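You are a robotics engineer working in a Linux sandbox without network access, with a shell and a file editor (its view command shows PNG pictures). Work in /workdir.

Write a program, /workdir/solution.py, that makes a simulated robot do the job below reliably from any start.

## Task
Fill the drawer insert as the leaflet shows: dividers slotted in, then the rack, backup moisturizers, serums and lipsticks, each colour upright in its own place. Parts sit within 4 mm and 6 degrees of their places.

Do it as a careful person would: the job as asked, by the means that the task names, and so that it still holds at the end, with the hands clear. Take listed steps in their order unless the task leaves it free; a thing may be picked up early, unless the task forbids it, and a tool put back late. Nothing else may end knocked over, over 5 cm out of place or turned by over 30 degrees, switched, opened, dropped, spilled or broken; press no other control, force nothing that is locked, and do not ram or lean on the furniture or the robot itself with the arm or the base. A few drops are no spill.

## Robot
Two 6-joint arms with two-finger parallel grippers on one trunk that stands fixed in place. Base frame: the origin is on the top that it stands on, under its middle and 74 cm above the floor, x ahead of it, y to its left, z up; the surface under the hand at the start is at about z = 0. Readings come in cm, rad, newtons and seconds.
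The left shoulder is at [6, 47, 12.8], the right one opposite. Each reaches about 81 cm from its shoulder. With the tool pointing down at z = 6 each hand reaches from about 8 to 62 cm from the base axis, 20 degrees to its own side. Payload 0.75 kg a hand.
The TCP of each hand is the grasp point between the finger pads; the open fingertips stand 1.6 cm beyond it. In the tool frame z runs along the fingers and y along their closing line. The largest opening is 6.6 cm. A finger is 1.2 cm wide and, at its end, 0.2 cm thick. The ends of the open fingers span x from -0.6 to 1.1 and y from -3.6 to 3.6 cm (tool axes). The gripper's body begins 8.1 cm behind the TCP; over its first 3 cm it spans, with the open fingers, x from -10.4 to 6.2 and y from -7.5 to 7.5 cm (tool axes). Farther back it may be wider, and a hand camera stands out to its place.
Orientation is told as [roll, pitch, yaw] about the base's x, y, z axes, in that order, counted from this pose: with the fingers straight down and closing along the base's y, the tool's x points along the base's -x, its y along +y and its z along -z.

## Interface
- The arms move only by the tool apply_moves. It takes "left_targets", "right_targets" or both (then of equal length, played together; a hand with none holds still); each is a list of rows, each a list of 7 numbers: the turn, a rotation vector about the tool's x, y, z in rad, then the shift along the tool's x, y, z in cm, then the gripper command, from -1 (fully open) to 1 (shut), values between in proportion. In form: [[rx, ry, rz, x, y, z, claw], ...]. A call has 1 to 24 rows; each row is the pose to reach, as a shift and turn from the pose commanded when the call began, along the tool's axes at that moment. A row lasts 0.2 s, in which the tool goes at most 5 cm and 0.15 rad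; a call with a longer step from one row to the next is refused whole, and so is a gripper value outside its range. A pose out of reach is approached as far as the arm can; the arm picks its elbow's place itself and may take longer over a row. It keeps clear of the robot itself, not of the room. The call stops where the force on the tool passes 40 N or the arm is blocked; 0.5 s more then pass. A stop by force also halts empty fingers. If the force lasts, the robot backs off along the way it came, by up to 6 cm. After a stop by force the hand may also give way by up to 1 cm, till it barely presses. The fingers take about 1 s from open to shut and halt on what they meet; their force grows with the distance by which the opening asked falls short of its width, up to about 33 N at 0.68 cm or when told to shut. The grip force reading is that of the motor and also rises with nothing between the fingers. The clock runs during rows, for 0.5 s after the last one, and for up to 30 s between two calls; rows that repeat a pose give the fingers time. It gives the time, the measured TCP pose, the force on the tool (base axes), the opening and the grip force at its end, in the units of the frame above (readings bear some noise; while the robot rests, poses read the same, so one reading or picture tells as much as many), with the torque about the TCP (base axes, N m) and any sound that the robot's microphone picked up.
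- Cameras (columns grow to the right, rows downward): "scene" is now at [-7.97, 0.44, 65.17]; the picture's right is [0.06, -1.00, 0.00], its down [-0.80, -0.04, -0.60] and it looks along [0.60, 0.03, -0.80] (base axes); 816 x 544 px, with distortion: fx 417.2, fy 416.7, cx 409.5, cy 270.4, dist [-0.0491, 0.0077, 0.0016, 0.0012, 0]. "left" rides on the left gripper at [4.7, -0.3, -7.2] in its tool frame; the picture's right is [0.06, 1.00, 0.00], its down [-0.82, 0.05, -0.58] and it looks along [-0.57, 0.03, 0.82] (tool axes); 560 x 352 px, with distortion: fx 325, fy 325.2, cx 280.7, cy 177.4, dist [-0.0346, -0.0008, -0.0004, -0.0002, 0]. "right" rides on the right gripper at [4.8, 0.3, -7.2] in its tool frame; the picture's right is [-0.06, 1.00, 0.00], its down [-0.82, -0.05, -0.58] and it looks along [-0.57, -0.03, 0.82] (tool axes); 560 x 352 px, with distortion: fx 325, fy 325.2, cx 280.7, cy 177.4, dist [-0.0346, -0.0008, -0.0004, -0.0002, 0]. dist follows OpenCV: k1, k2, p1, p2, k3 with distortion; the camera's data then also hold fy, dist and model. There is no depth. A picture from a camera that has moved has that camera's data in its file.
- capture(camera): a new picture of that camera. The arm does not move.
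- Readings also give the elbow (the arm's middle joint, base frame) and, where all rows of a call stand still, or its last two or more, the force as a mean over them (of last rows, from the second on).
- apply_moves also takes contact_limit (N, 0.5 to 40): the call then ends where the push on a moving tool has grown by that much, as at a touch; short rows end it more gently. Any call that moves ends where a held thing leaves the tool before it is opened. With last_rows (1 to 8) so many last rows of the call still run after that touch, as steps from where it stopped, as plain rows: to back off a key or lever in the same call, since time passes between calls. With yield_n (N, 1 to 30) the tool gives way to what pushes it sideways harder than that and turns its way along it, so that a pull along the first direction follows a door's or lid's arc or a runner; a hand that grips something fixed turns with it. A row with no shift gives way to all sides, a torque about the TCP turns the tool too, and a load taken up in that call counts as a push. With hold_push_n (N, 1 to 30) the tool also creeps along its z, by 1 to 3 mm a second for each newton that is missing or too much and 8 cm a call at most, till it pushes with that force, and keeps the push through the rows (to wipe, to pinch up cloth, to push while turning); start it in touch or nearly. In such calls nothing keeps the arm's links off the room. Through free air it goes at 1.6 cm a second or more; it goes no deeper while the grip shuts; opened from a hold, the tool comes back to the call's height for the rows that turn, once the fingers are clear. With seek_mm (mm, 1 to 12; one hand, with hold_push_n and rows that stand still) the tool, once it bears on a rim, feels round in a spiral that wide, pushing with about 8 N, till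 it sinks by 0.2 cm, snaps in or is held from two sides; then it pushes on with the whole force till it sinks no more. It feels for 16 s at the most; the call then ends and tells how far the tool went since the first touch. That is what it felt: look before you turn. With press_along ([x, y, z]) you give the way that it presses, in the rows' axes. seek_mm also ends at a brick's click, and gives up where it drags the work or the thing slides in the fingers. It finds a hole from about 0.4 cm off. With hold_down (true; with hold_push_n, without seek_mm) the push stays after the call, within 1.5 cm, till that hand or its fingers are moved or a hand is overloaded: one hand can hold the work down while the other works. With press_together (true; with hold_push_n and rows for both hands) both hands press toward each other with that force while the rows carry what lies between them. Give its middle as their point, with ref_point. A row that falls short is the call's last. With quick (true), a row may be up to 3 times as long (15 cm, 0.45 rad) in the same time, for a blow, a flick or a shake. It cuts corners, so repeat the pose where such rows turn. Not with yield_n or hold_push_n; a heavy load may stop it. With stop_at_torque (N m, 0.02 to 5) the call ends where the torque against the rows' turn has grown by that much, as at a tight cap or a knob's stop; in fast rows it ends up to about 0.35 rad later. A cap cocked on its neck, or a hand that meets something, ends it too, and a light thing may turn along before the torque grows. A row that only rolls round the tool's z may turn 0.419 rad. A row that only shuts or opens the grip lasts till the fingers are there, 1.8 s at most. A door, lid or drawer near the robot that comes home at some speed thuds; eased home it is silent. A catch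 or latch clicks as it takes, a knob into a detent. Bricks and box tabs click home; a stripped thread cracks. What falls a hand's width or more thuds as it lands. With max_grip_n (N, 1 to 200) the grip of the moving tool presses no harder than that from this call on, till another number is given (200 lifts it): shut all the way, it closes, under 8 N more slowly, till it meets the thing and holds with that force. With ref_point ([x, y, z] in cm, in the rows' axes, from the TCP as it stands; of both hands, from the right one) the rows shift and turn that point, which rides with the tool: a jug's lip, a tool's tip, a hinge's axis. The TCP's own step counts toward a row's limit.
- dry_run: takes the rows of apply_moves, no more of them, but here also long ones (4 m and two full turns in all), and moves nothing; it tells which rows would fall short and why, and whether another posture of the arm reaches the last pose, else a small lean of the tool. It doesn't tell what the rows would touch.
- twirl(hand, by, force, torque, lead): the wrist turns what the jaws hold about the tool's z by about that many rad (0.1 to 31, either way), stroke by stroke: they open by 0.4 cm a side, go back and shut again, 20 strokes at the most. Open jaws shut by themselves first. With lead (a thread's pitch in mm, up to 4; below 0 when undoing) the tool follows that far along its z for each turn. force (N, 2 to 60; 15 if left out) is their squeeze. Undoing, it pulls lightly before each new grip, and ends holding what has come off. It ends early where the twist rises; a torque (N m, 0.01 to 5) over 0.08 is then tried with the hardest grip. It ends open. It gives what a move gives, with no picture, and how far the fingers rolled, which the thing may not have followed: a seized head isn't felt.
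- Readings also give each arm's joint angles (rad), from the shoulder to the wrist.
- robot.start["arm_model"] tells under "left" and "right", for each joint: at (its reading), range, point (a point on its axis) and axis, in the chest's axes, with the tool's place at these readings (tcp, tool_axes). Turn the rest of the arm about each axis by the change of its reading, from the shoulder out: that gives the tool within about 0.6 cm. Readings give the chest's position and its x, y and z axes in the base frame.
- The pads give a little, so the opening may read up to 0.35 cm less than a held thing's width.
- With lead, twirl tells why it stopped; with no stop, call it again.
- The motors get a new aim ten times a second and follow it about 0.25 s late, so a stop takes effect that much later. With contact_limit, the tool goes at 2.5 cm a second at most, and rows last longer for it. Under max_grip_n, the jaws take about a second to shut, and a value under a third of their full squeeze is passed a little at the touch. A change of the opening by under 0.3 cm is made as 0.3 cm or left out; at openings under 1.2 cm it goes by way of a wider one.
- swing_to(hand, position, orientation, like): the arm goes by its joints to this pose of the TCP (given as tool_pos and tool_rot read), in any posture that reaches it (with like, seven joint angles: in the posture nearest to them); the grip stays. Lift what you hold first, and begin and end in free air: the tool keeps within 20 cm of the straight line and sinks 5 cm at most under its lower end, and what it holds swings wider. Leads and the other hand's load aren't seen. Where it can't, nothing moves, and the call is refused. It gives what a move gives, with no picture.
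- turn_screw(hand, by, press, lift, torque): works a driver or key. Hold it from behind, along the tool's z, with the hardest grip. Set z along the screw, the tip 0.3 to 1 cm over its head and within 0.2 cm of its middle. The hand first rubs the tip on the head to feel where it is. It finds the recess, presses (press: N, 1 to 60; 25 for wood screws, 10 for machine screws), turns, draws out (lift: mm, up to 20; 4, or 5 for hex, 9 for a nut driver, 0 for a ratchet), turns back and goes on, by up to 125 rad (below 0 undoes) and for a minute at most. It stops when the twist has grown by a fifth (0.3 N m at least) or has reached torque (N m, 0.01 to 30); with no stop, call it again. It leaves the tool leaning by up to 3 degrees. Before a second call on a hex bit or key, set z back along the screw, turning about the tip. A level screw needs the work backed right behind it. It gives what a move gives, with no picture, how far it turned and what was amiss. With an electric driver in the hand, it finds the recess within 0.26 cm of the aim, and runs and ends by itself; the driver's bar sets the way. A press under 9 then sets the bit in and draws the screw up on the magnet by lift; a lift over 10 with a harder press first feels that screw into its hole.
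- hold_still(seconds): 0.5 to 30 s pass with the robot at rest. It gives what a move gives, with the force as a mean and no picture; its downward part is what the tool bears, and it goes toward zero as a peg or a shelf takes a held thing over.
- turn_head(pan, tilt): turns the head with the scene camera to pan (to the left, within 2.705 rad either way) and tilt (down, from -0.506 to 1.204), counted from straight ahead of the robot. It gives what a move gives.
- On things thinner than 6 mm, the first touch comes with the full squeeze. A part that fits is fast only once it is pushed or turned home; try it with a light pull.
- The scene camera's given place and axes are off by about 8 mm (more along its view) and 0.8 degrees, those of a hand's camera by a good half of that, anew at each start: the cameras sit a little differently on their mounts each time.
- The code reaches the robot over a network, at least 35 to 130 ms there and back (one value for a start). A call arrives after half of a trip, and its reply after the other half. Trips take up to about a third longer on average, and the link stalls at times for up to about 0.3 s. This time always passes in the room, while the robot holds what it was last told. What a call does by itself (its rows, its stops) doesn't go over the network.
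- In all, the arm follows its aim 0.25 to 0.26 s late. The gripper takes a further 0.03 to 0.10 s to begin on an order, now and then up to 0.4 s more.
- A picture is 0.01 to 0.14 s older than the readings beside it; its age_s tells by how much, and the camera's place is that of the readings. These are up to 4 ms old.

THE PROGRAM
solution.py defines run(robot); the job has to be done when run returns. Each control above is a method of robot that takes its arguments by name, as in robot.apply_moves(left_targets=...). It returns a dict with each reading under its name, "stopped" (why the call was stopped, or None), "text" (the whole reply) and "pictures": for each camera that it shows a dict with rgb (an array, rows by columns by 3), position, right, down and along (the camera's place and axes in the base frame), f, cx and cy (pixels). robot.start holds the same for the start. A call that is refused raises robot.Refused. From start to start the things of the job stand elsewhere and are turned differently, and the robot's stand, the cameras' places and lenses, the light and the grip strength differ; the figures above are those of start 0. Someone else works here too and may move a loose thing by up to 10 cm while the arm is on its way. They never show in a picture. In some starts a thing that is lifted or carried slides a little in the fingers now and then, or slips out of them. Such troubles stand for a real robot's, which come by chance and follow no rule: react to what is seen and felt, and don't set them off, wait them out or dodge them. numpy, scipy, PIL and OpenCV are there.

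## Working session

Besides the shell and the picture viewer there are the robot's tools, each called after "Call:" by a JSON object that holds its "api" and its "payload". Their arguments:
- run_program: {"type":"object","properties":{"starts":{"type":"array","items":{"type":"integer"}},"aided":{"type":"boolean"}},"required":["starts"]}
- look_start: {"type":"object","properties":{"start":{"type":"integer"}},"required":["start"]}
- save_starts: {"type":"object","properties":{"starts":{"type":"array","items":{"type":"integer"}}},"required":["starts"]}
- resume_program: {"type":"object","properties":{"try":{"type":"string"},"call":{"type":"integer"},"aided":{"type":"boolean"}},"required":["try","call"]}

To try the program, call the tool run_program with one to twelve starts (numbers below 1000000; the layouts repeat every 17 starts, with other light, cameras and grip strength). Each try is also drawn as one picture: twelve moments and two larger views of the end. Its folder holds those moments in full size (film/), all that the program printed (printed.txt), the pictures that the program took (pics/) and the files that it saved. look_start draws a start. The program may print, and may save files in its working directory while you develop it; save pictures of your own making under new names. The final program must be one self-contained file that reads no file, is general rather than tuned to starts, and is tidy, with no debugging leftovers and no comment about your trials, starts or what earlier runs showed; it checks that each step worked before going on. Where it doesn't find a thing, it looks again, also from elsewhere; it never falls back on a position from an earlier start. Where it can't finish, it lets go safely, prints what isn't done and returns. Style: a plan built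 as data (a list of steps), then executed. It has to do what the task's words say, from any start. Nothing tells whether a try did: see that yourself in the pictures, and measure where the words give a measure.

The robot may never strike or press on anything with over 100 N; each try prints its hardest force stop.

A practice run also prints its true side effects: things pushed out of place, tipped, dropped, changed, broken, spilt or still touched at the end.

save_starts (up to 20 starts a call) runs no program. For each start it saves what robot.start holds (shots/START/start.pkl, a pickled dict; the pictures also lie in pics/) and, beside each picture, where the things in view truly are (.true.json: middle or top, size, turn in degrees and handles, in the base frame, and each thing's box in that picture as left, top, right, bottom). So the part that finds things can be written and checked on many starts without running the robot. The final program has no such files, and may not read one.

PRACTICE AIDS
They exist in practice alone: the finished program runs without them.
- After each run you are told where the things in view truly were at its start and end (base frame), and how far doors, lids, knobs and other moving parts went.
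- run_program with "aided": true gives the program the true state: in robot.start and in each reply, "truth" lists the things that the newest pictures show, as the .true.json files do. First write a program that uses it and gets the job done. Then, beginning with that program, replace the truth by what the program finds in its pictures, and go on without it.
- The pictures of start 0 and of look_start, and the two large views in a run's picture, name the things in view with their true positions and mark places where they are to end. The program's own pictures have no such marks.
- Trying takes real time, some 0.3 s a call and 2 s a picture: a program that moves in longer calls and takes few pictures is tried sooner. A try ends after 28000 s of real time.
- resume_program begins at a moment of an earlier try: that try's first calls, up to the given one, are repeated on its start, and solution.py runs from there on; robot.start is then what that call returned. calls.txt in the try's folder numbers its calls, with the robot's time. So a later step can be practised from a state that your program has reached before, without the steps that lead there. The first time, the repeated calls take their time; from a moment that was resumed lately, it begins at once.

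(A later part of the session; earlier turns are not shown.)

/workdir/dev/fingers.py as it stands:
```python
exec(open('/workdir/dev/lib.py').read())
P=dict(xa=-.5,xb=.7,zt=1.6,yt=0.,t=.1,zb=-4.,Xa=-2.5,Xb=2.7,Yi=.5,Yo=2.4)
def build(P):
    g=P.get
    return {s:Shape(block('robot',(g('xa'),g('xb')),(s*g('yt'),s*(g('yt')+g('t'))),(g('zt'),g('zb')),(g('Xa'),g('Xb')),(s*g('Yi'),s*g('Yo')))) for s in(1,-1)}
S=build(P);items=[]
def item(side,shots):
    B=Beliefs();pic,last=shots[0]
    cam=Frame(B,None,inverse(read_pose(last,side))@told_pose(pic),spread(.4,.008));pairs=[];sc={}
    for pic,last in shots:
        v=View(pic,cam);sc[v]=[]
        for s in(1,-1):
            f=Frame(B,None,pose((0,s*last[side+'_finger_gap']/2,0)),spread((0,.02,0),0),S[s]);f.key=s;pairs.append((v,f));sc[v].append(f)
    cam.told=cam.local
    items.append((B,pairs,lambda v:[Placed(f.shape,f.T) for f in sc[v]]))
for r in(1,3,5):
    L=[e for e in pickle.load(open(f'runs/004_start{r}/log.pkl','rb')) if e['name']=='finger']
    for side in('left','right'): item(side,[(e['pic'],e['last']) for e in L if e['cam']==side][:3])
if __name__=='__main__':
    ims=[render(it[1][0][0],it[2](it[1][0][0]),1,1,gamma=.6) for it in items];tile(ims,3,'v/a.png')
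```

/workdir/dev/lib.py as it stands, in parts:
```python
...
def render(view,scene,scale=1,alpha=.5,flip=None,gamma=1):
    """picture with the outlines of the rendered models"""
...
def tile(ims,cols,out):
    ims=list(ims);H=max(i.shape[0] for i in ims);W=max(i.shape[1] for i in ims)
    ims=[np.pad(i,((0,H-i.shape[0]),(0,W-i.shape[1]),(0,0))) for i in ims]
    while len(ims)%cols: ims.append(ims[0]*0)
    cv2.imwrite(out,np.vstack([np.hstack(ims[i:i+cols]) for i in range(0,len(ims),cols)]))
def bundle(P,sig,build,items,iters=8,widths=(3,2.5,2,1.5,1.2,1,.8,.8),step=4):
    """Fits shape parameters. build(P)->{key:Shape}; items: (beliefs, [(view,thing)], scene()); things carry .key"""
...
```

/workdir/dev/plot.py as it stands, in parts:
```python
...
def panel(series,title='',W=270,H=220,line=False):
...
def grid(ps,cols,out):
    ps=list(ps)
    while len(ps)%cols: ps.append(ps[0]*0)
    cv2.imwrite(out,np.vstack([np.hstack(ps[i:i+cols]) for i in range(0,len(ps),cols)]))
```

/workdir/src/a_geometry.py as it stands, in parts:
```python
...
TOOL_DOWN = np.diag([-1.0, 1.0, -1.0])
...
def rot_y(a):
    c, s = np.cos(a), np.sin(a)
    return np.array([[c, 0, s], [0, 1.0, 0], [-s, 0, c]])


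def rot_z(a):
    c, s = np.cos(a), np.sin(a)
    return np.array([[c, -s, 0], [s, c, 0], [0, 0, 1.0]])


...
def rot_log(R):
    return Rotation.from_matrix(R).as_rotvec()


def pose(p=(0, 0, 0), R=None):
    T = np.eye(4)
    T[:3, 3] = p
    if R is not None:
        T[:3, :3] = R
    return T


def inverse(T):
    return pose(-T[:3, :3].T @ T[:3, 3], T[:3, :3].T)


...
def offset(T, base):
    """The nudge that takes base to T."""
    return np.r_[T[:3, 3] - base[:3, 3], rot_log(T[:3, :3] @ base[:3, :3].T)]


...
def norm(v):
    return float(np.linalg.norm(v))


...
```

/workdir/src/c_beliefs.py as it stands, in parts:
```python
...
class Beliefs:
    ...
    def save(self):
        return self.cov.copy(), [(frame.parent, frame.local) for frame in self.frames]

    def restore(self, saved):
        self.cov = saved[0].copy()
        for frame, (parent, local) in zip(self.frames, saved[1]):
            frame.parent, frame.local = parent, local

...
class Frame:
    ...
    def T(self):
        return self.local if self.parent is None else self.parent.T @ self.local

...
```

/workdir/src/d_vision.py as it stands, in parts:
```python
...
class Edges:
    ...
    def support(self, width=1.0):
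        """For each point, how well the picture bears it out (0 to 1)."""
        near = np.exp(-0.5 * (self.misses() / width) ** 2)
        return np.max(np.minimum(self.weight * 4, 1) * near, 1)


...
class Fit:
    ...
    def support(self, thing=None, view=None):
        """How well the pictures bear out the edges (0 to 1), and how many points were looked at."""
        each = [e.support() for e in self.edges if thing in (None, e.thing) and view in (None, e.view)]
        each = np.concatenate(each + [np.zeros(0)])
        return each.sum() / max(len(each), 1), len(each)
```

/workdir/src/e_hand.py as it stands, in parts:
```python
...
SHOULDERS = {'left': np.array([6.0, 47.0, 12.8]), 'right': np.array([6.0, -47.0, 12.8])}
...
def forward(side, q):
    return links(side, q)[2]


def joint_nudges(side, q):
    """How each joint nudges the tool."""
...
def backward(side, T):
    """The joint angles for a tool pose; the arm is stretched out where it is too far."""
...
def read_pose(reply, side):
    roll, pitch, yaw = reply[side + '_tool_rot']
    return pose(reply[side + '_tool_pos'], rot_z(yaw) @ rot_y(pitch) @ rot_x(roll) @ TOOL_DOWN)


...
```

View /workdir/v/a.png

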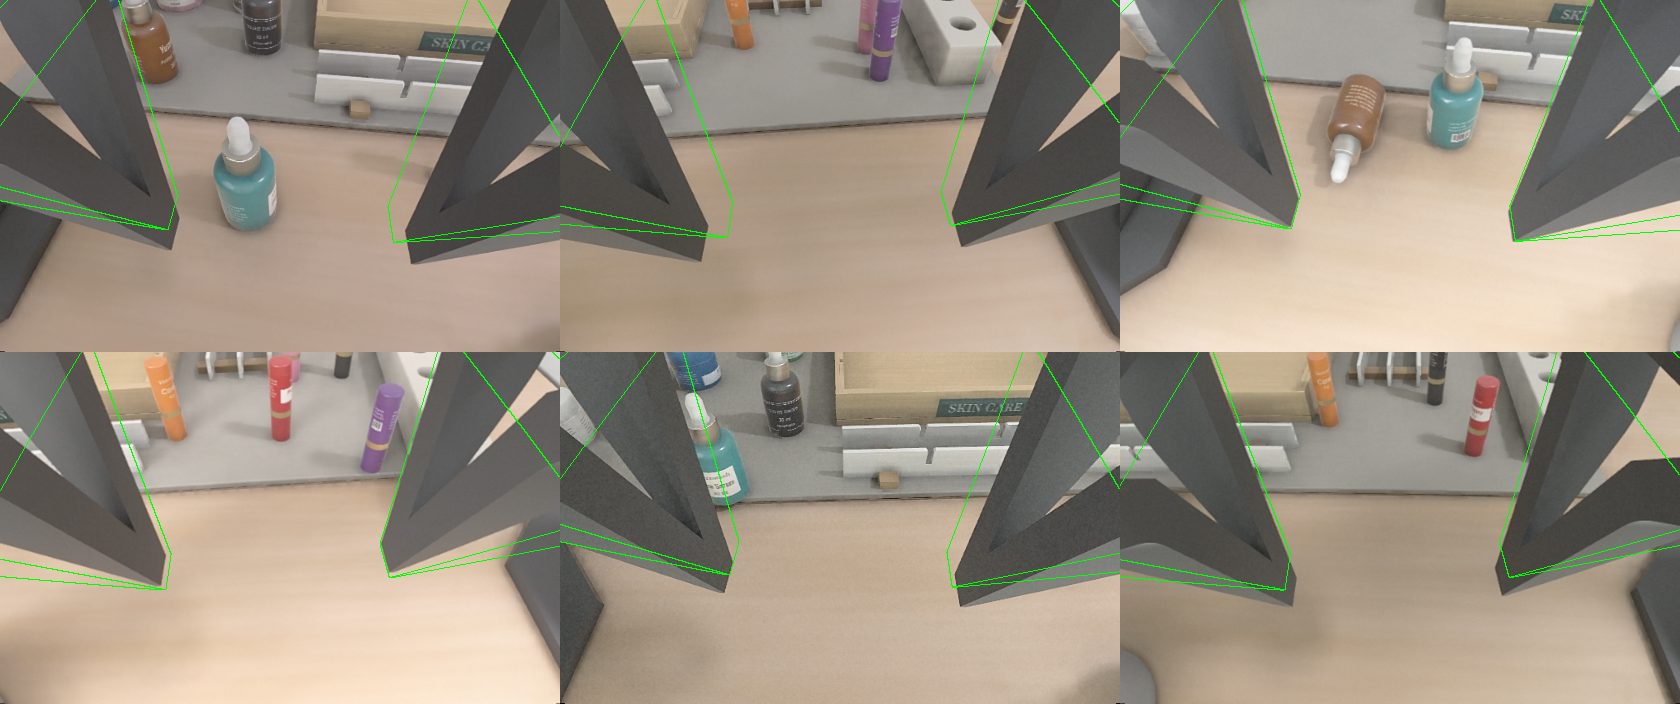

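```bash
cd /workdir; python3 - <<'E'
s=open('dev/fingers.py').read()
s=s[:s.index("if __name__")]+'''
for k in range(17):
    st=pickle.load(open(f'shots/{k}/start.pkl','rb'))
    for side in('left','right'): item(side,[(st['pictures'][side],st)])
saved=[B.save() for B,_,_ in items]
for rep in range(3):
    sup=[]
    for (B,pairs,sc),sv in zip(items,saved):
        B.restore(sv);v=pairs[0][0]
        F=Fit(B,pairs[:2],lambda:sc(v),3);sup.append(F.support()[0])
        loc=B.save()[1];B.cov=sv[0].copy()
    print(np.round(sup,2))
    n=6 if rep==0 else len(items)
    P=bundle(P,dict(zb=0,zt=0,yt=.1,t=.1,Xa=.6,Xb=.6,Yi=.5,Yo=.5),build,items[:n],8,(6,4,3,2,1.5,1,1,1))
    S=build(P)
    for B,_,_ in items:
        for f in B.frames[1:]: f.shape=S[f.key]
d=np.array([offset(B.frames[0].T,B.frames[0].told) for B,_,_ in items]);print(d[:6],d.mean(0),d.std(0))
ims=[render(v,it[2](v),1,1,gamma=.6) for it in items[:2] for v in [p[0] for p in it[1][::2]]];tile(ims,3,'v/a.png')
'''
open('dev/fingers.py','w').write(s)
E
rm -f v/a.png; time python3 dev/fingers.py
```

```text
[0.25 0.29 0.41 0.48 0.32 0.39 0.29 0.4  0.28 0.33 0.29 0.38 0.45 0.44 0.46 0.38 0.3  0.41 0.42 0.36 0.27 0.39 0.32 0.47 0.46 0.4  0.27 0.46 0.3  0.32 0.5  0.3  0.44
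 0.3  0.28 0.37 0.48 0.36 0.42 0.36]
support 0.123 {'xa': -0.629, 'xb': 0.76, 'yt': -0.51, 't': -0.112, 'Xa': -2.385, 'Xb': 2.685, 'Yi': 0.523, 'Yo': 2.377}
[0.19 0.2  0.21 0.19 0.21 0.2  0.24 0.27 0.26 0.19 0.22 0.22 0.21 0.19 0.26 0.28 0.21 0.22 0.21 0.22 0.25 0.24 0.25 0.25 0.23 0.23 0.19 0.2  0.2  0.24 0.22 0.19 0.2
 0.2  0.18 0.21 0.28 0.35 0.22 0.25]
support 0.164 {'xa': -0.623, 'xb': 0.823, 'yt': -1.268, 't': 0.005, 'Xa': -2.392, 'Xb': 2.659, 'Yi': 0.476, 'Yo': 2.309}
[0.17 0.15 0.16 0.17 0.19 0.17 0.2  0.25 0.18 0.22 0.21 0.22 0.22 0.21 0.26 0.23 0.29 0.17 0.21 0.21 0.21 0.24 0.31 0.25 0.2  0.21 0.19 0.22 0.18 0.2  0.23 0.2  0.21
 0.19 0.18 0.19 0.26 0.17 0.22 0.17]
support 0.167 {'xa': -0.778, 'xb': 0.847, 'yt': -1.474, 't': -0.003, 'Xa': -2.568, 'Xb': 2.576, 'Yi': 0.553, 'Yo': 2.411}
[[ 0.183 -0.131 -0.873 -0.009 -0.034 -0.005]
 [ 0.129  0.101 -1.521 -0.005 -0.009 -0.003]
 [ 0.481 -0.605 -0.361 -0.003 -0.024 -0.014]
 [ 0.421 -0.823 -0.414 -0.006 -0.01  -0.02 ]
 [ 0.028 -0.664 -0.611  0.015 -0.01  -0.004]
 [-0.298  0.802  0.353 -0.005 -0.024  0.018]] [ 0.209 -0.04  -0.422 -0.004 -0.011  0.002] [0.394 0.539 0.404 0.019 0.022 0.019]
real	0m29.006s
user	0m43.485s
sys	0m2.910s
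```

View /workdir/v/a.png

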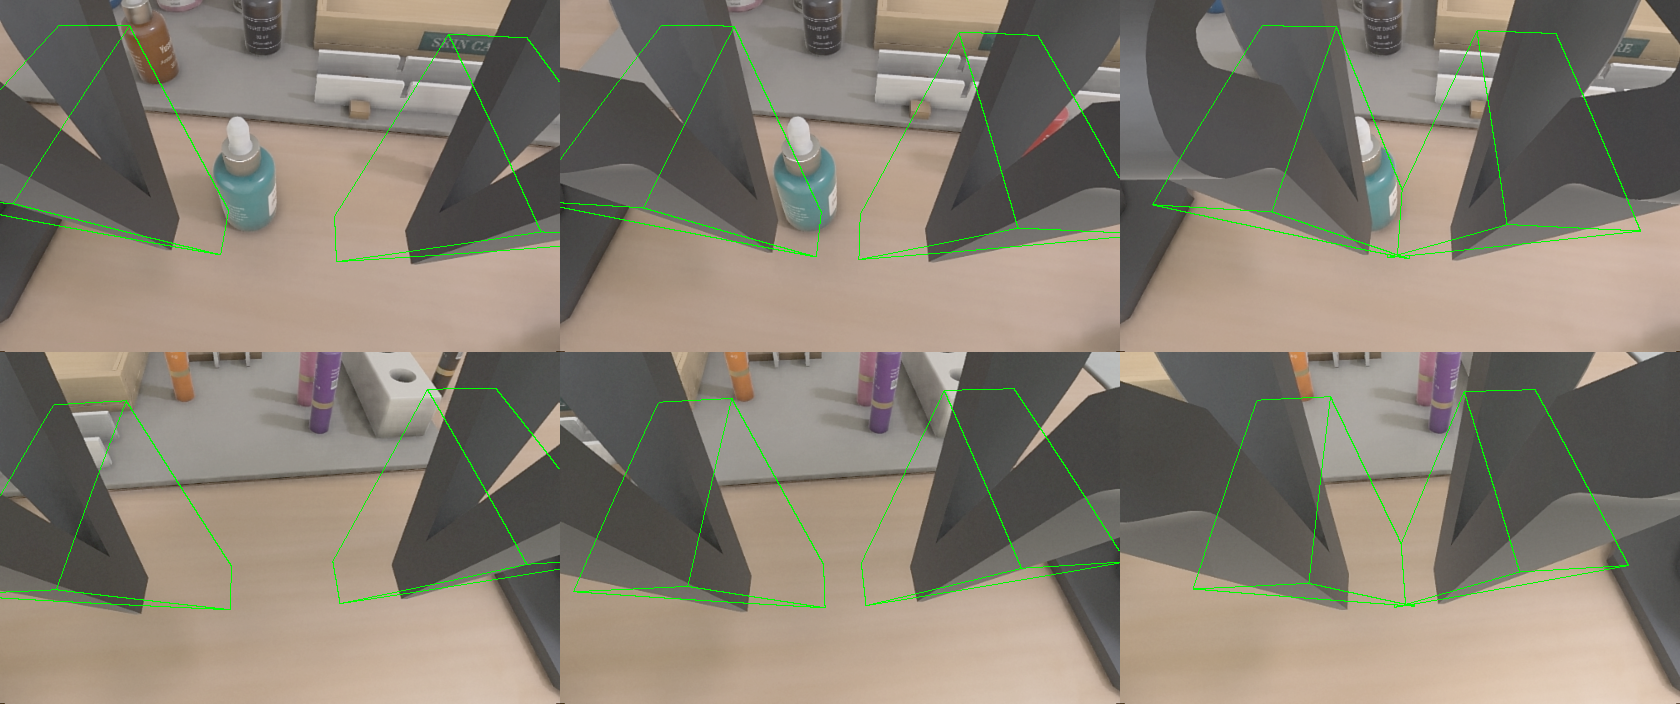

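```bash
cd /workdir; python3 - <<'E'
s=open('dev/fingers.py').read()
s=s.replace("zb=-4.,Xa=-2.5,Xb=2.7,Yi=.5,Yo=2.4","zb=-5.,Xa=-2.6,Xb=2.8,Yi=.6,Yo=3.2").replace("yt=.1,t=.1,","yt=0,t=0,").replace("for rep in range(3)","for rep in range(int(sys.argv[1]))").replace("t=.1,zb","t=.06,zb")
open('dev/fingers.py','w').write(s)
E
export OMP_NUM_THREADS=1 OPENBLAS_NUM_THREADS=1; rm -f v/a.png; time python3 dev/fingers.py 1
```

```text
[0.56 0.58 0.55 0.59 0.5  0.49 0.53 0.59 0.5  0.42 0.48 0.58 0.53 0.53 0.58 0.51 0.49 0.48 0.48 0.53 0.56 0.59 0.51 0.55 0.57 0.51 0.54 0.53 0.36 0.55 0.54 0.6  0.5
 0.42 0.56 0.54 0.51 0.63 0.47 0.52]
support 0.432 {'xa': -0.264, 'xb': 0.662, 'Xa': -2.779, 'Xb': 2.759, 'Yi': 0.74, 'Yo': 2.247}
[[-0.632  0.368  0.584  0.005 -0.013  0.003]
 [-0.886 -0.252  0.994  0.003 -0.012 -0.003]
 [-0.07  -0.21  -0.039 -0.005  0.019 -0.021]
 [-0.166  0.089  0.164  0.01   0.029  0.017]
 [-0.532 -0.042  0.522 -0.006 -0.018 -0.008]
 [ 0.051 -0.034 -0.142  0.003 -0.038 -0.008]] [-0.242  0.063  0.42  -0.002 -0.016  0.001] [0.279 0.34  0.442 0.006 0.013 0.012]
real	0m6.886s
user	0m6.139s
sys	0m0.739s
```

View /workdir/v/a.png

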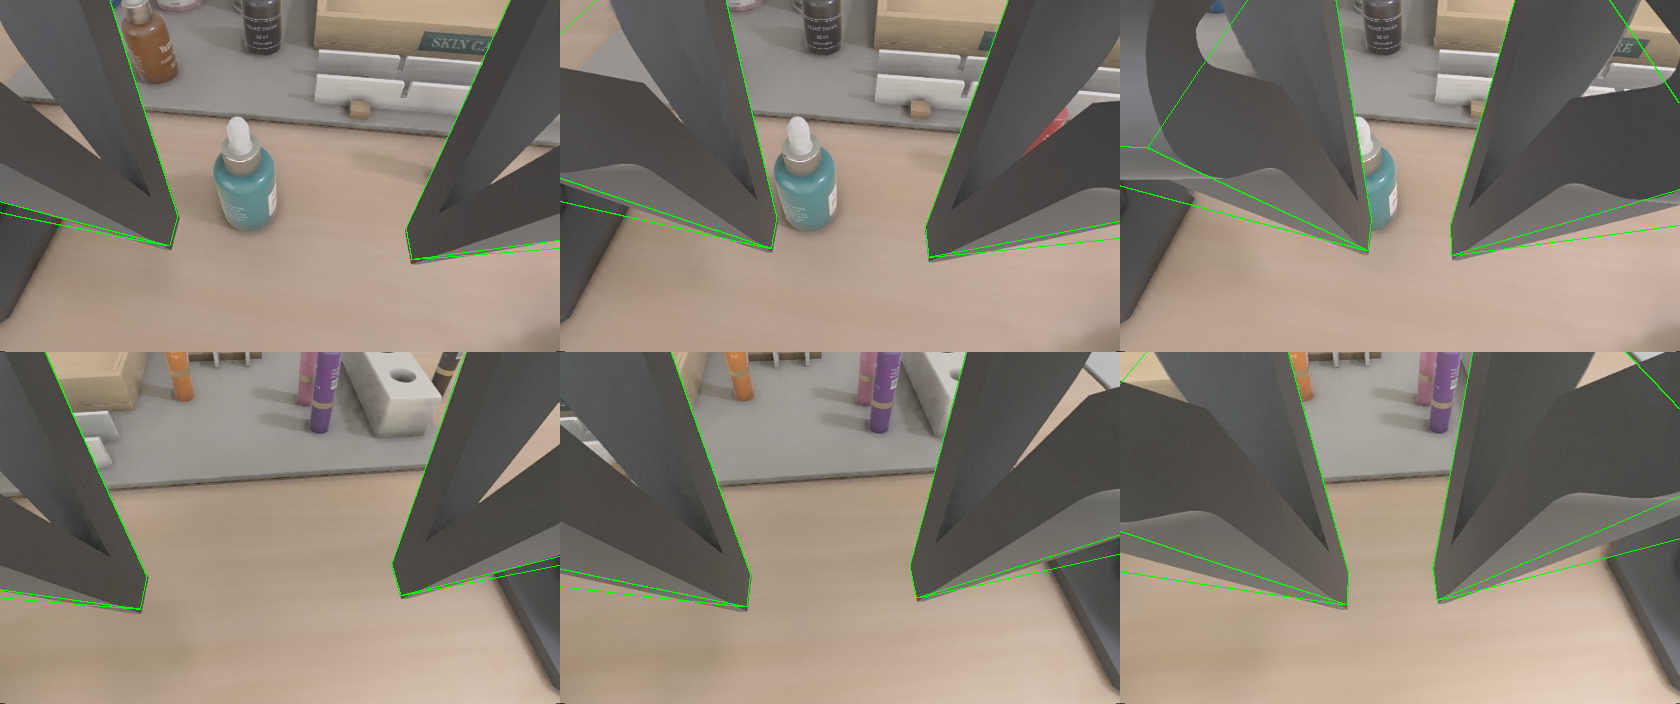

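```bash
cd /workdir; sed -i 's/xa=-.5,xb=.7,/xa=-.4,xb=.8,/; s/zb=-5.,Xa=-2.6,Xb=2.8,Yi=.6,Yo=3.2/zb=-4.8,Xa=-2.6,Xb=2.25,Yi=.7,Yo=3.0/' dev/fingers.py
export OMP_NUM_THREADS=1 OPENBLAS_NUM_THREADS=1; rm -f v/a.png; time python3 dev/fingers.py 4 | grep -v '^ *\[\?0\.'
```

```text
support 0.779 {'xa': -0.338, 'xb': 0.692, 'Xa': -2.51, 'Xb': 2.197, 'Yi': 0.729, 'Yo': 3.363}
support 0.839 {'xa': -0.302, 'xb': 0.721, 'Xa': -2.386, 'Xb': 2.219, 'Yi': 0.676, 'Yo': 3.246}
support 0.839 {'xa': -0.272, 'xb': 0.747, 'Xa': -2.353, 'Xb': 2.224, 'Yi': 0.66, 'Yo': 3.211}
support 0.838 {'xa': -0.25, 'xb': 0.768, 'Xa': -2.339, 'Xb': 2.225, 'Yi': 0.652, 'Yo': 3.193}
[[-0.33   0.367  0.353  0.005 -0.038  0.002]
 [-0.707 -0.276  1.058 -0.001 -0.036 -0.002]
 [ 0.415 -0.029  0.163  0.007 -0.039 -0.006]
 [ 0.366 -0.117  0.386 -0.004 -0.032  0.   ]
 [-0.243  0.054  0.366  0.001 -0.043 -0.001]
 [ 0.323 -0.027 -0.821  0.002 -0.042 -0.006]] [ 0.039  0.056  0.251 -0.002 -0.037 -0.   ] [0.367 0.274 0.497 0.005 0.005 0.005]
real	0m28.285s
user	0m26.340s
sys	0m1.867s
```

View /workdir/v/a.png

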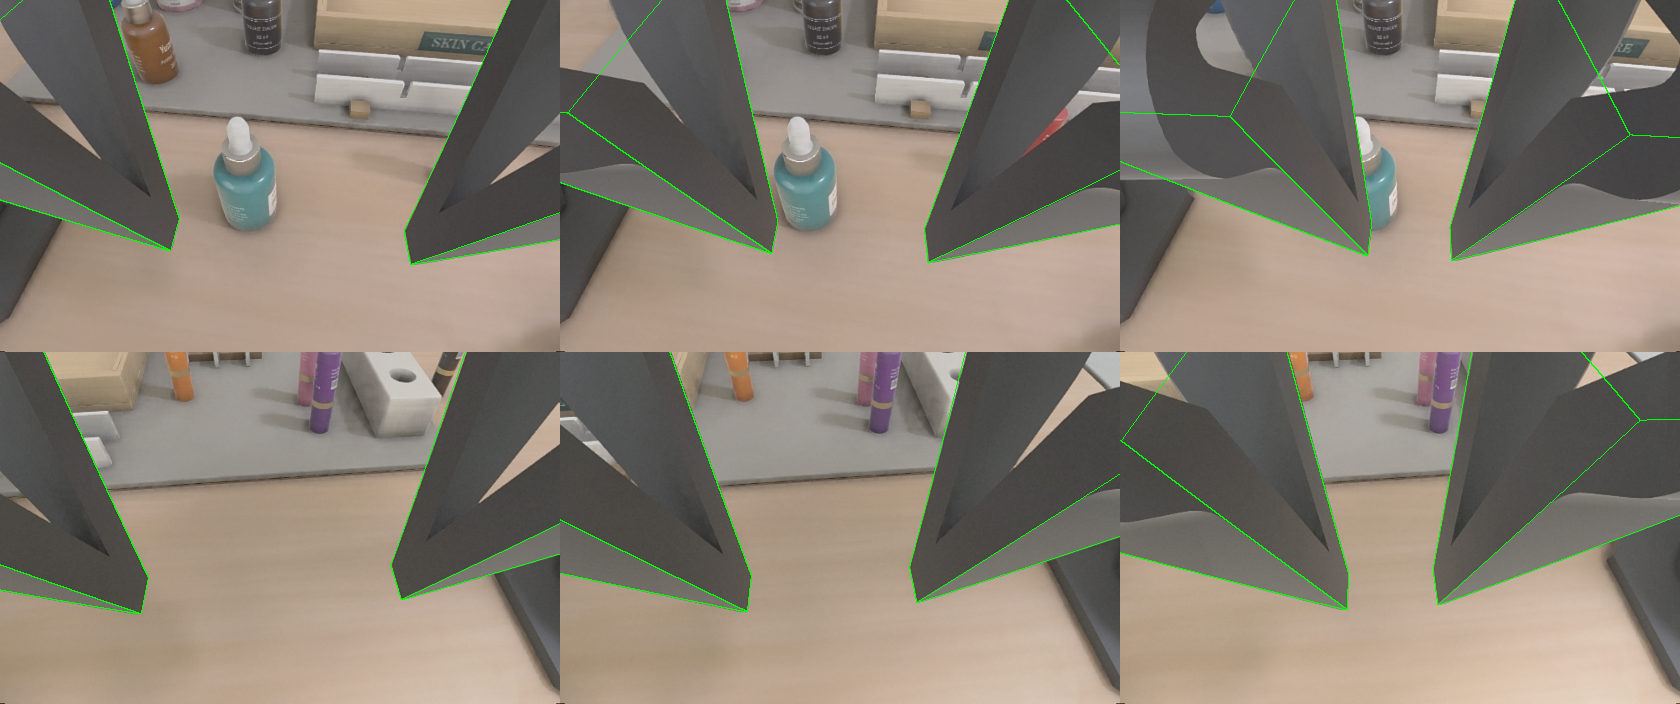

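```bash
cd /workdir
cat > solution.py <<E
$(cat src/a_geometry.py)

$(cat src/c_beliefs.py)

$(cat src/e_hand.py)

import pickle
def run(robot):
    rng=np.random.default_rng(1)
    last=robot.start; log=[]
    aim={s:read_pose(last,s) for s in SHOULDERS}
    def play(paths,tag,**kw):
        nonlocal last
        rows={}
        for s,path in paths.items():
            Ts=[inverse(aim[s])@forward(s,q) for q in path]
            rows[s+'_targets']=[[*map(float,rot_log(T[:3,:3])),*map(float,T[:3,3]),-1.] for T in Ts]
            aim[s]=forward(s,path[-1])
        last=robot.apply_moves(**rows,**kw)
        log.append(dict(tag=tag,cmd={s:backward(s,aim[s]) for s in aim},q={s:backward(s,read_pose(last,s)) for s in aim},last={k:v for k,v in last.items() if k!='pictures'}))
    def go(Ts,tag):
        play({s:[backward(s,aim[s])+(backward(s,T)-backward(s,aim[s]))*(.5-.5*np.cos(np.pi*t)) for t in np.linspace(0,1,23)[1:]] for s,T in Ts.items()},tag)
    go({'left':pose((38,20,20),rot_z(-1.2)@TOOL_DOWN),'right':pose((36,-12,20),rot_z(.9)@rot_y(-.3)@TOOL_DOWN)},'go')
    base={s:backward(s,aim[s]) for s in aim}
    for mode,n in(('a',70),('b',50),('c',40)):
        for k in range(n):
            paths={}
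            for s in aim:
                q=backward(s,read_pose(last,s));c=backward(s,aim[s])
                u=rng.uniform(-1,1,6)*[.014,.022,.02,.02,.02,.02]-[0,.008,0,0,0,0]-.3*(q-base[s])
                paths[s]=[q+u]*{'a':1,'b':4,'c':3}[mode]+([q+u*.5]*1 if mode=='c' else [])
            play(paths,mode)
    pickle.dump(log,open('log.pkl','wb'))
E
python3 -c "import ast;ast.parse(open('/workdir/solution.py').read())"
```

```text
(no output)
```

Call:
{"api": "run_program", "payload": {"starts": [1,3]}}

```text
start 1: the program ran to its end; ended at 195 s after 161 calls; force stops 0; side effects: none; picture: runs/006_start1/film.png
truly, at the start (base frame, cm): drawer insert middle [39.7, 5.4, 2.8], turned -90.0 degrees; long divider middle [25.2, 5.4, 2.3], turned -90.0 degrees; long divider middle [21.8, 5.4, 2.3], turned -90.0 degrees; short divider middle [43.6, -14.1, 2.3], turned 0.0 degrees; short divider middle [43.6, -17.6, 2.3], turned 0.0 degrees; short divider middle [43.6, -21.1, 2.3], turned 0.0 degrees; backup moisturizer middle [37.9, 27.6, 3.3], turned -117.0 degrees; backup moisturizer middle [36.6, 46.6, 3.3], turned 123.0 degrees; backup moisturizer middle [37.7, 36.8, 3.3], turned -81.0 degrees; backup moisturizer middle [47.1, 27.4, 3.3], turned -63.0 degrees; face serum middle [24.1, 34.6, 5.4], turned -1.0 degrees; face serum middle [29.5, 25.4, 5.4], turned -83.0 degrees; face serum middle [46.4, 47.0, 5.4], turned -145.0 degrees; face serum middle [11.0, 23.6, 4.5], turned 17.0 degrees; lipstick rack middle [36.9, -34.4, 3.0], turned 0.0 degrees; lipstick middle [15.2, 9.5, 3.7], turned 80.0 degrees
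truly, at the end (base frame, cm): drawer insert middle [39.7, 5.4, 2.8], turned -90.0 degrees; long divider middle [25.2, 5.4, 2.3], turned -90.0 degrees; long divider middle [21.8, 5.4, 2.3], turned -90.0 degrees; short divider middle [43.6, -14.1, 2.3], turned 0.0 degrees; short divider middle [43.6, -17.6, 2.3], turned 0.0 degrees; short divider middle [43.6, -21.1, 2.3], turned 0.0 degrees; backup moisturizer middle [37.9, 27.6, 3.3], turned -117.0 degrees; backup moisturizer middle [36.6, 46.6, 3.3], turned 123.0 degrees; backup moisturizer middle [37.7, 36.8, 3.3], turned -81.0 degrees; backup moisturizer middle [47.1, 27.4, 3.3], turned -63.0 degrees; face serum middle [24.1, 34.6, 5.4], turned -1.0 degrees; face serum middle [29.5, 25.4, 5.4], turned -83.0 degrees; face serum middle [46.4, 47.0, 5.4], turned -145.0 degrees; face serum middle [11.0, 23.6, 4.5], turned 17.0 degrees; lipstick rack middle [36.9, -34.4, 3.0], turned 0.0 degrees; lipstick middle [15.2, 9.5, 3.7], turned 80.0 degrees

start 3: the program ran to its end; ended at 184 s after 161 calls; force stops 0; side effects: none; picture: runs/006_start3/film.png
truly, at the start (base frame, cm): drawer insert middle [39.7, 5.4, 2.8], turned -90.0 degrees; long divider middle [25.2, 5.4, 2.3], turned -90.0 degrees; long divider middle [21.8, 5.4, 2.3], turned -90.0 degrees; short divider middle [43.6, -14.1, 2.3], turned 0.0 degrees; short divider middle [43.6, -17.6, 2.3], turned 0.0 degrees; short divider middle [43.6, -21.1, 2.3], turned 0.0 degrees; backup moisturizer middle [23.6, 47.8, 3.3], turned 9.0 degrees; backup moisturizer middle [37.7, 30.5, 3.3], turned 9.0 degrees; backup moisturizer middle [42.1, 47.6, 3.3], turned -87.0 degrees; backup moisturizer middle [41.1, 38.0, 3.3],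 turned -92.0 degrees; face serum middle [13.5, 26.3, 1.8], turned -91.0 degrees; face serum middle [44.3, 25.8, 5.4], turned 167.0 degrees; face serum middle [31.6, 44.8, 5.4], turned -118.0 degrees; face serum middle [15.7, 18.8, 4.5], turned 167.0 degrees; lipstick rack middle [28.6, -36.0, 3.0], turned -6.0 degrees; lipstick middle [25.5, -21.5, 4.6], turned -10.0 degrees
truly, at the end (base frame, cm): drawer insert middle [39.7, 5.4, 2.8], turned -90.0 degrees; long divider middle [25.2, 5.4, 2.3], turned -90.0 degrees; long divider middle [21.8, 5.4, 2.3], turned -90.0 degrees; short divider middle [43.6, -14.1, 2.3], turned 0.0 degrees; short divider middle [43.6, -17.6, 2.3], turned 0.0 degrees; short divider middle [43.6, -21.1, 2.3], turned 0.0 degrees; backup moisturizer middle [23.6, 47.8, 3.3], turned 9.0 degrees; backup moisturizer middle [37.7, 30.5, 3.3], turned 9.0 degrees; backup moisturizer middle [42.1, 47.6, 3.3], turned -87.0 degrees; backup moisturizer middle [41.1, 38.0, 3.3], turned -92.0 degrees; face serum middle [13.5, 26.3, 1.8], turned -91.0 degrees; face serum middle [44.3, 25.8, 5.4], turned 167.0 degrees; face serum middle [31.6, 44.8, 5.4], turned -118.0 degrees; face serum middle [15.7, 18.8, 4.5], turned 167.0 degrees; lipstick rack middle [28.6, -36.0, 3.0], turned -6.0 degrees; lipstick middle [25.5, -21.5, 4.6], turned -10.0 degrees
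```

```bash
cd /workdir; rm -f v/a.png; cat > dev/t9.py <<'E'
exec(open('/workdir/dev/lib.py').read());from plot import *
ps=[]
for r in(1,3):
    L=pickle.load(open(f'runs/006_start{r}/log.pkl','rb'))
    for s in('left','right'):
        q=np.array([e['q'][s] for e in L]);c=np.array([e['cmd'][s] for e in L]);t=np.array([e['tag'] for e in L])[1:]
        u=c[1:]-q[:-1];d=q[1:]-q[:-1];u[t=='c']*=2
        for j in range(6): ps.append(panel([(u[t==m,j],d[t==m,j]) for m in 'abc'],f'{r}{s} q{j}',W=280,H=230))
grid(ps,6,'v/a.png')
E
python3 dev/t9.py
```

```text
(no output)
```

View /workdir/v/a.png

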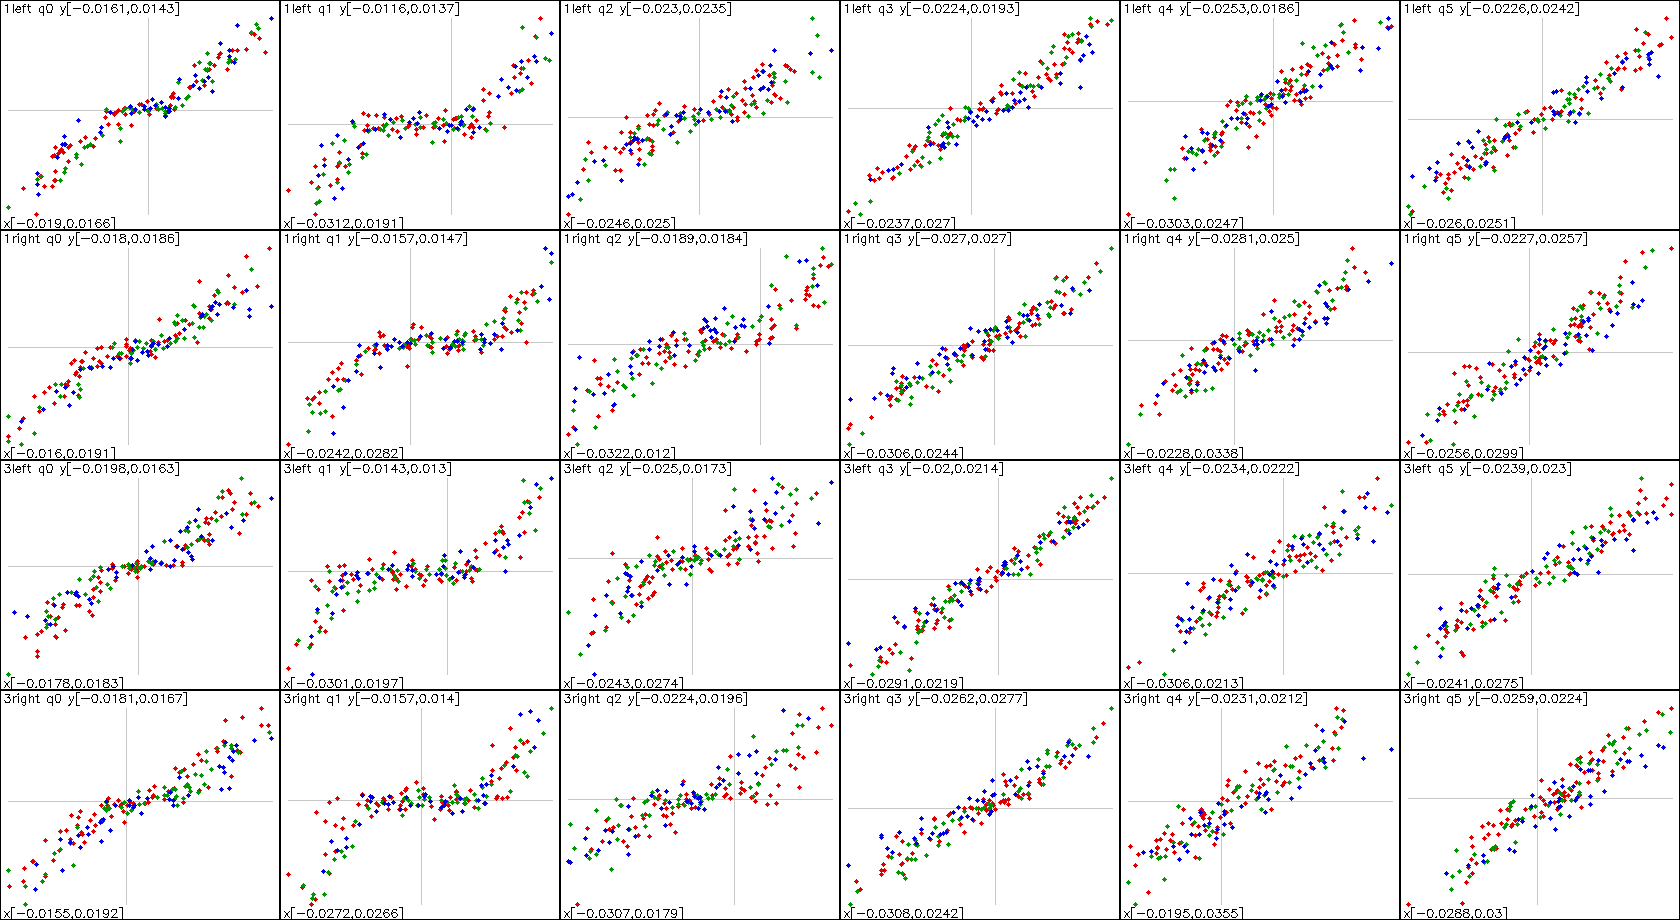

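```bash
cd /workdir; export OMP_NUM_THREADS=1; rm -f v/a.png; cat > dev/t9.py <<'E'
exec(open('/workdir/dev/lib.py').read());from plot import *
from scipy.optimize import least_squares
ps=[]
np.set_printoptions(precision=2)
for r in(1,3):
    L=pickle.load(open(f'runs/006_start{r}/log.pkl','rb'))[:121]
    for s in('left','right'):
        q=np.array([e['q'][s] for e in L])*1e3;c=np.array([e['cmd'][s] for e in L])*1e3
        u=c[1:]-q[:-1];d=q[1:]-q[:-1];R=[];X=[]
        for j in range(6):
            f=lambda x:d[:,j]-(x[2]*(np.maximum(u[:,j]-x[0],0)+np.minimum(u[:,j]-x[1],0))+x[3]*(u[:,j]-(x[0]+x[1])/2))
            x=least_squares(f,[5,-8,.8,.1]).x;R.append(f(x));X.append(x)
            ps.append(panel([(np.arange(len(d)),R[-1])],f'{r}{s} q{j}',W=280,H=200,line=True))
        R=np.array(R).T;print(r,s,'hi,lo,gain,leak',*X,'std',R.std(0))
        print('  lag1',np.array([np.corrcoef(R[1:,j],R[:-1,j])[0,1] for j in range(6)]),'prev step',np.array([np.corrcoef(R[1:,j],d[:-1,j])[0,1] for j in range(6)]),'pos',np.array([np.corrcoef(R[:,j],q[:-1,j])[0,1] for j in range(6)]))
        if r==1: print(np.c_[np.corrcoef(R.T),np.corrcoef(R.T,u.T)[:6,6:]])
grid(ps,6,'v/a.png')
E
python3 dev/t9.py
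```

```text
1 left hi,lo,gain,leak [ 2.11 -3.23  0.8   0.12] [  4.75 -15.19   0.71   0.03] [ 6.98 -7.68  0.47  0.33] [ 6.52 -1.06  0.43  0.44] [ 5.35 -7.22  0.2   0.64] [ 5.23 -5.9   0.35  0.57] std [1.46 1.69 3.25 2.11 2.9  2.48]
  lag1 [ 0.08 -0.08  0.36 -0.02  0.1  -0.07] prev step [0.17 0.03 0.04 0.22 0.15 0.11] pos [ 0.32  0.05  0.04  0.04  0.16 -0.05]
[[ 1.    0.12  0.07 -0.46 -0.14  0.29  0.   -0.03  0.03  0.17 -0.   -0.1 ]
 [ 0.12  1.   -0.54 -0.1   0.49  0.06  0.11 -0.    0.01  0.02 -0.   -0.03]
 [ 0.07 -0.54  1.    0.05 -0.66 -0.04  0.02  0.    0.    0.06  0.14  0.04]
 [-0.46 -0.1   0.05  1.   -0.13 -0.3   0.1  -0.01 -0.02  0.   -0.01  0.03]
 [-0.14  0.49 -0.66 -0.13  1.    0.02 -0.02  0.08  0.05  0.05 -0.   -0.13]
 [ 0.29  0.06 -0.04 -0.3   0.02  1.    0.03 -0.02  0.05  0.05  0.04  0.  ]]
1 right hi,lo,gain,leak [ 6.79 -4.64  0.73  0.45] [15.39 -6.49  0.74  0.03] [ -0.23 -19.45   0.71   0.27] [ 12.42 -18.53   0.3    0.75] [12.66 -5.13  0.48  0.56] [ 16.23 -13.83   0.33   0.77] std [1.98 1.55 2.79 2.57 3.15 3.3 ]
  lag1 [ 0.27  0.09  0.09 -0.02  0.07  0.13] prev step [ 0.01  0.26 -0.   -0.04  0.04  0.11] pos [ 0.04  0.1   0.05 -0.09 -0.07  0.03]
[[ 1.    0.07  0.17 -0.59 -0.05  0.61 -0.    0.13 -0.15  0.35  0.01  0.04]
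 [ 0.07  1.   -0.43 -0.08  0.36  0.12 -0.06  0.    0.03 -0.12 -0.06 -0.01]
 [ 0.17 -0.43  1.   -0.02 -0.56  0.05  0.11  0.22  0.    0.13  0.07  0.06]
 [-0.59 -0.08 -0.02  1.   -0.01 -0.66  0.08 -0.11  0.3   0.   -0.04 -0.01]
 [-0.05  0.36 -0.56 -0.01  1.    0.09 -0.13 -0.18  0.02 -0.16  0.   -0.03]
 [ 0.61  0.12  0.05 -0.66  0.09  1.   -0.08  0.06 -0.27  0.03  0.07 -0.  ]]
3 left hi,lo,gain,leak [ 3.42 -2.85  0.81  0.24] [  6.09 -18.58   0.82   0.06] [ 5.12 -3.29  0.57  0.14] [ 4.07 -7.71  0.3   0.59] [ 10.02 -15.7    0.32   0.68] [10.55 -7.31  0.26  0.65] std [2.14 1.89 3.56 2.11 3.21 3.01]
  lag1 [ 0.25  0.08  0.21 -0.24  0.16  0.18] prev step [-0.01  0.21  0.09  0.06  0.03  0.07] pos [ 0.1   0.1   0.07 -0.04 -0.08  0.07]
3 right hi,lo,gain,leak [ 6.16 -2.58  0.71  0.36] [11.93 -9.6   0.82  0.01] [  6.09 -21.29   0.68   0.35] [  6.85 -12.91   0.32   0.69] [0.38 5.28 0.1  0.59] [5.24 0.3  0.56 0.34] std [2.02 2.36 3.38 2.58 3.35 3.21]
  lag1 [ 0.24  0.1   0.36 -0.14  0.29 -0.02] prev step [-0.14  0.19  0.09 -0.    0.23  0.01] pos [-0.07  0.25  0.24 -0.06  0.03  0.08]
```

View /workdir/v/a.png

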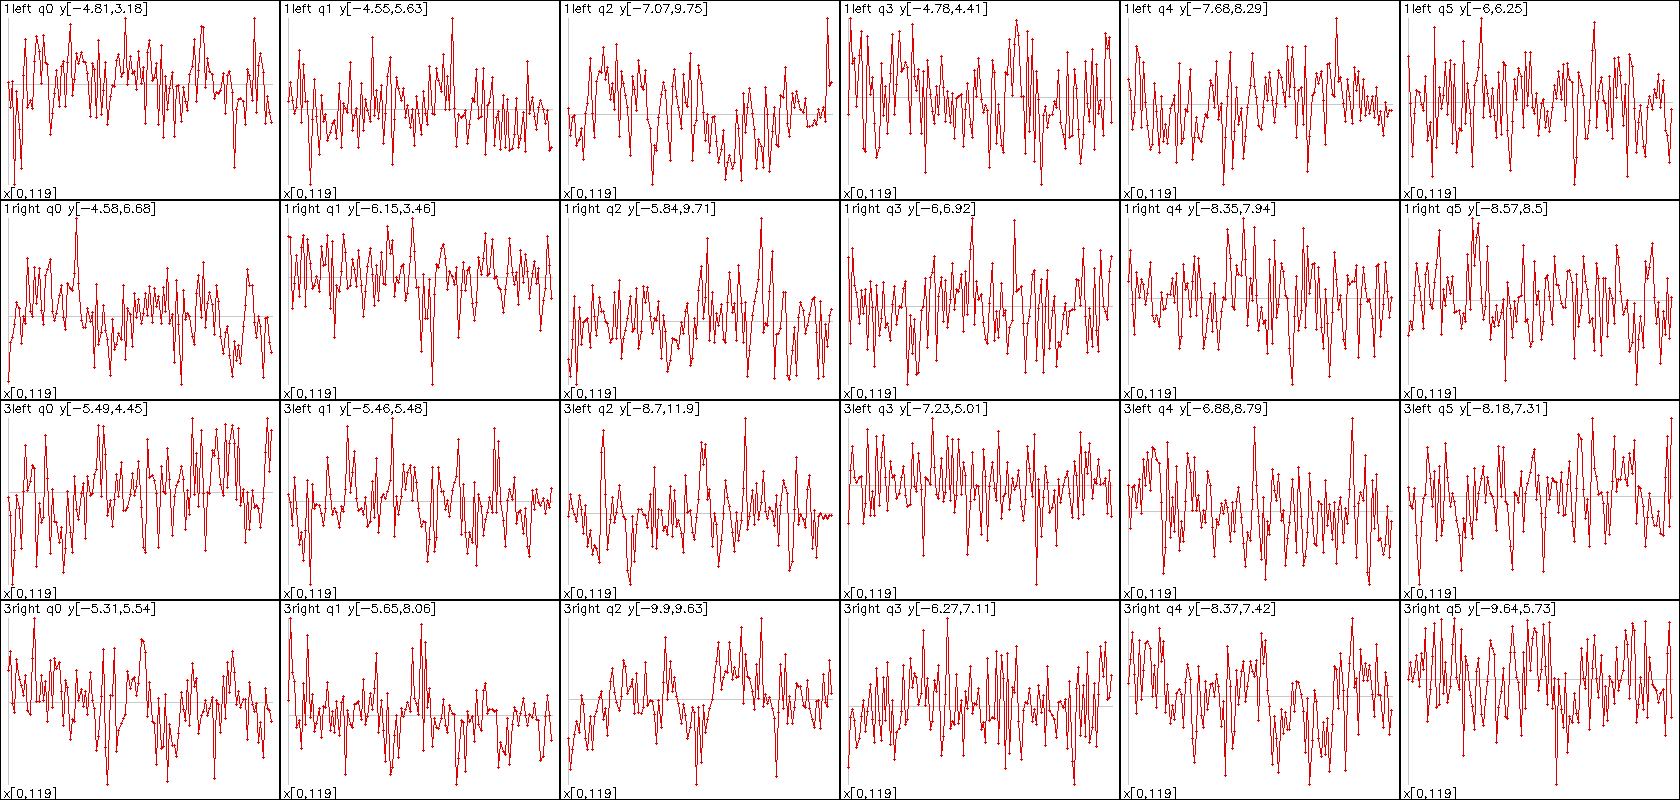

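```bash
cd /workdir; export OMP_NUM_THREADS=1; cat > dev/t10.py <<'E'
exec(open('/workdir/dev/lib.py').read());from plot import *
from scipy.optimize import least_squares
np.set_printoptions(precision=3)
for r in(1,3):
    L=pickle.load(open(f'runs/006_start{r}/log.pkl','rb'))[:121]
    for s in('left','right'):
        q=np.array([e['q'][s] for e in L])*1e3;c=np.array([e['cmd'][s] for e in L])*1e3
        u=c[1:]-q[:-1];d=q[1:]-q[:-1];R=[];X=[]
        for j in range(6):
            f=lambda x:d[:,j]-(x[2]*(np.maximum(u[:,j]-x[0],0)+np.minimum(u[:,j]-x[1],0))+x[3]*(u[:,j]-(x[0]+x[1])/2))
            x=least_squares(f,[5,-8,.8,.1]).x;R.append(f(x));X.append(x)
        R=np.array(R).T/1e3;J=joint_nudges(s,q[0]/1e3);C=R@J.T;st=np.diff(c,axis=0)/1e3@J.T;n=np.linalg.norm(st[:,:3],axis=1)
        print(r,s,'cart std',C.std(0),'indep',np.sqrt((J**2)@R.var(0)),'small/large step',np.linalg.norm(C[n<np.median(n),:3].std(0)).round(3),np.linalg.norm(C[n>np.median(n),:3].std(0)).round(3),np.median(n).round(2))
        print('    lag1',np.array([np.corrcoef(C[1:,j],C[:-1,j])[0,1] for j in range(6)]),'lag4',np.array([np.corrcoef(C[4:,j],C[:-4,j])[0,1] for j in range(6)]))
print(L[5]['last']['text'])
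E
python3 dev/t10.py
```

```text
1 left cart std [0.059 0.052 0.084 0.002 0.003 0.002] indep [0.084 0.081 0.121 0.003 0.004 0.003] small/large step 0.114 0.115 0.82
    lag1 [ 0.138  0.178  0.148 -0.065 -0.198 -0.16 ] lag4 [ 0.098  0.224  0.122  0.205  0.04  -0.077]
1 right cart std [0.072 0.061 0.09  0.003 0.003 0.002] indep [0.097 0.094 0.124 0.004 0.004 0.004] small/large step 0.111 0.147 0.92
    lag1 [ 0.292  0.059  0.092 -0.024 -0.003 -0.119] lag4 [ 0.161  0.013 -0.07  -0.082 -0.079 -0.045]
3 left cart std [0.076 0.068 0.097 0.003 0.002 0.002] indep [0.099 0.099 0.133 0.004 0.004 0.004] small/large step 0.132 0.149 0.8
    lag1 [ 0.235  0.336  0.219 -0.212 -0.125  0.026] lag4 [ 0.014  0.072  0.002  0.053  0.035 -0.049]
3 right cart std [0.068 0.082 0.113 0.003 0.003 0.002] indep [0.103 0.101 0.163 0.004 0.004 0.004] small/large step 0.141 0.164 0.92
    lag1 [ 0.159  0.323  0.012 -0.075 -0.031 -0.147] lag4 [ 0.074  0.102  0.158  0.106  0.108 -0.08 ]
time: 8.8
left_tool_pos: [37.79, 19.41, 20.02]
left_tool_rot: [0.01, -0.005, -1.232]
left_ft_force: [1.7, -1.0, 5.3]
left_moment: [0.11, 0.27, 0.01]
left_finger_gap: 6.6
left_grip_force: 0.0
left_joint angles: [0.717, 0.204, 0.0, 1.4, -0.007, 1.529, -0.515]
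left_elbow: [14.99, 39.19, 41.0]
right_tool_pos: [35.52, -12.61, 20.35]
right_tool_rot: [0.017, -0.29, 0.873]
right_ft_force: [10.0, 11.4, 2.1]
right_moment: [0.19, -0.28, -0.03]
right_finger_gap: 6.6
right_grip_force: 0.0
right_joint angles: [0.852, 0.127, 0.0, 1.52, 0.024, 1.204, -0.03]
right_elbow: [12.4, -39.69, 41.8]
left joints allow a turn about the tool's z of: [2.443, -3.491]
right joints allow a turn about the tool's z of: [2.967, -2.967]
chest position: [-0.01, -0.01, 12.8]
chest axes: [[1.0, 0.0, 0.0], [0.0, 1.0, 0.0], [0.0, 0.0, 1.0]]
head pan, tilt: [-0.007, 0.988]
```

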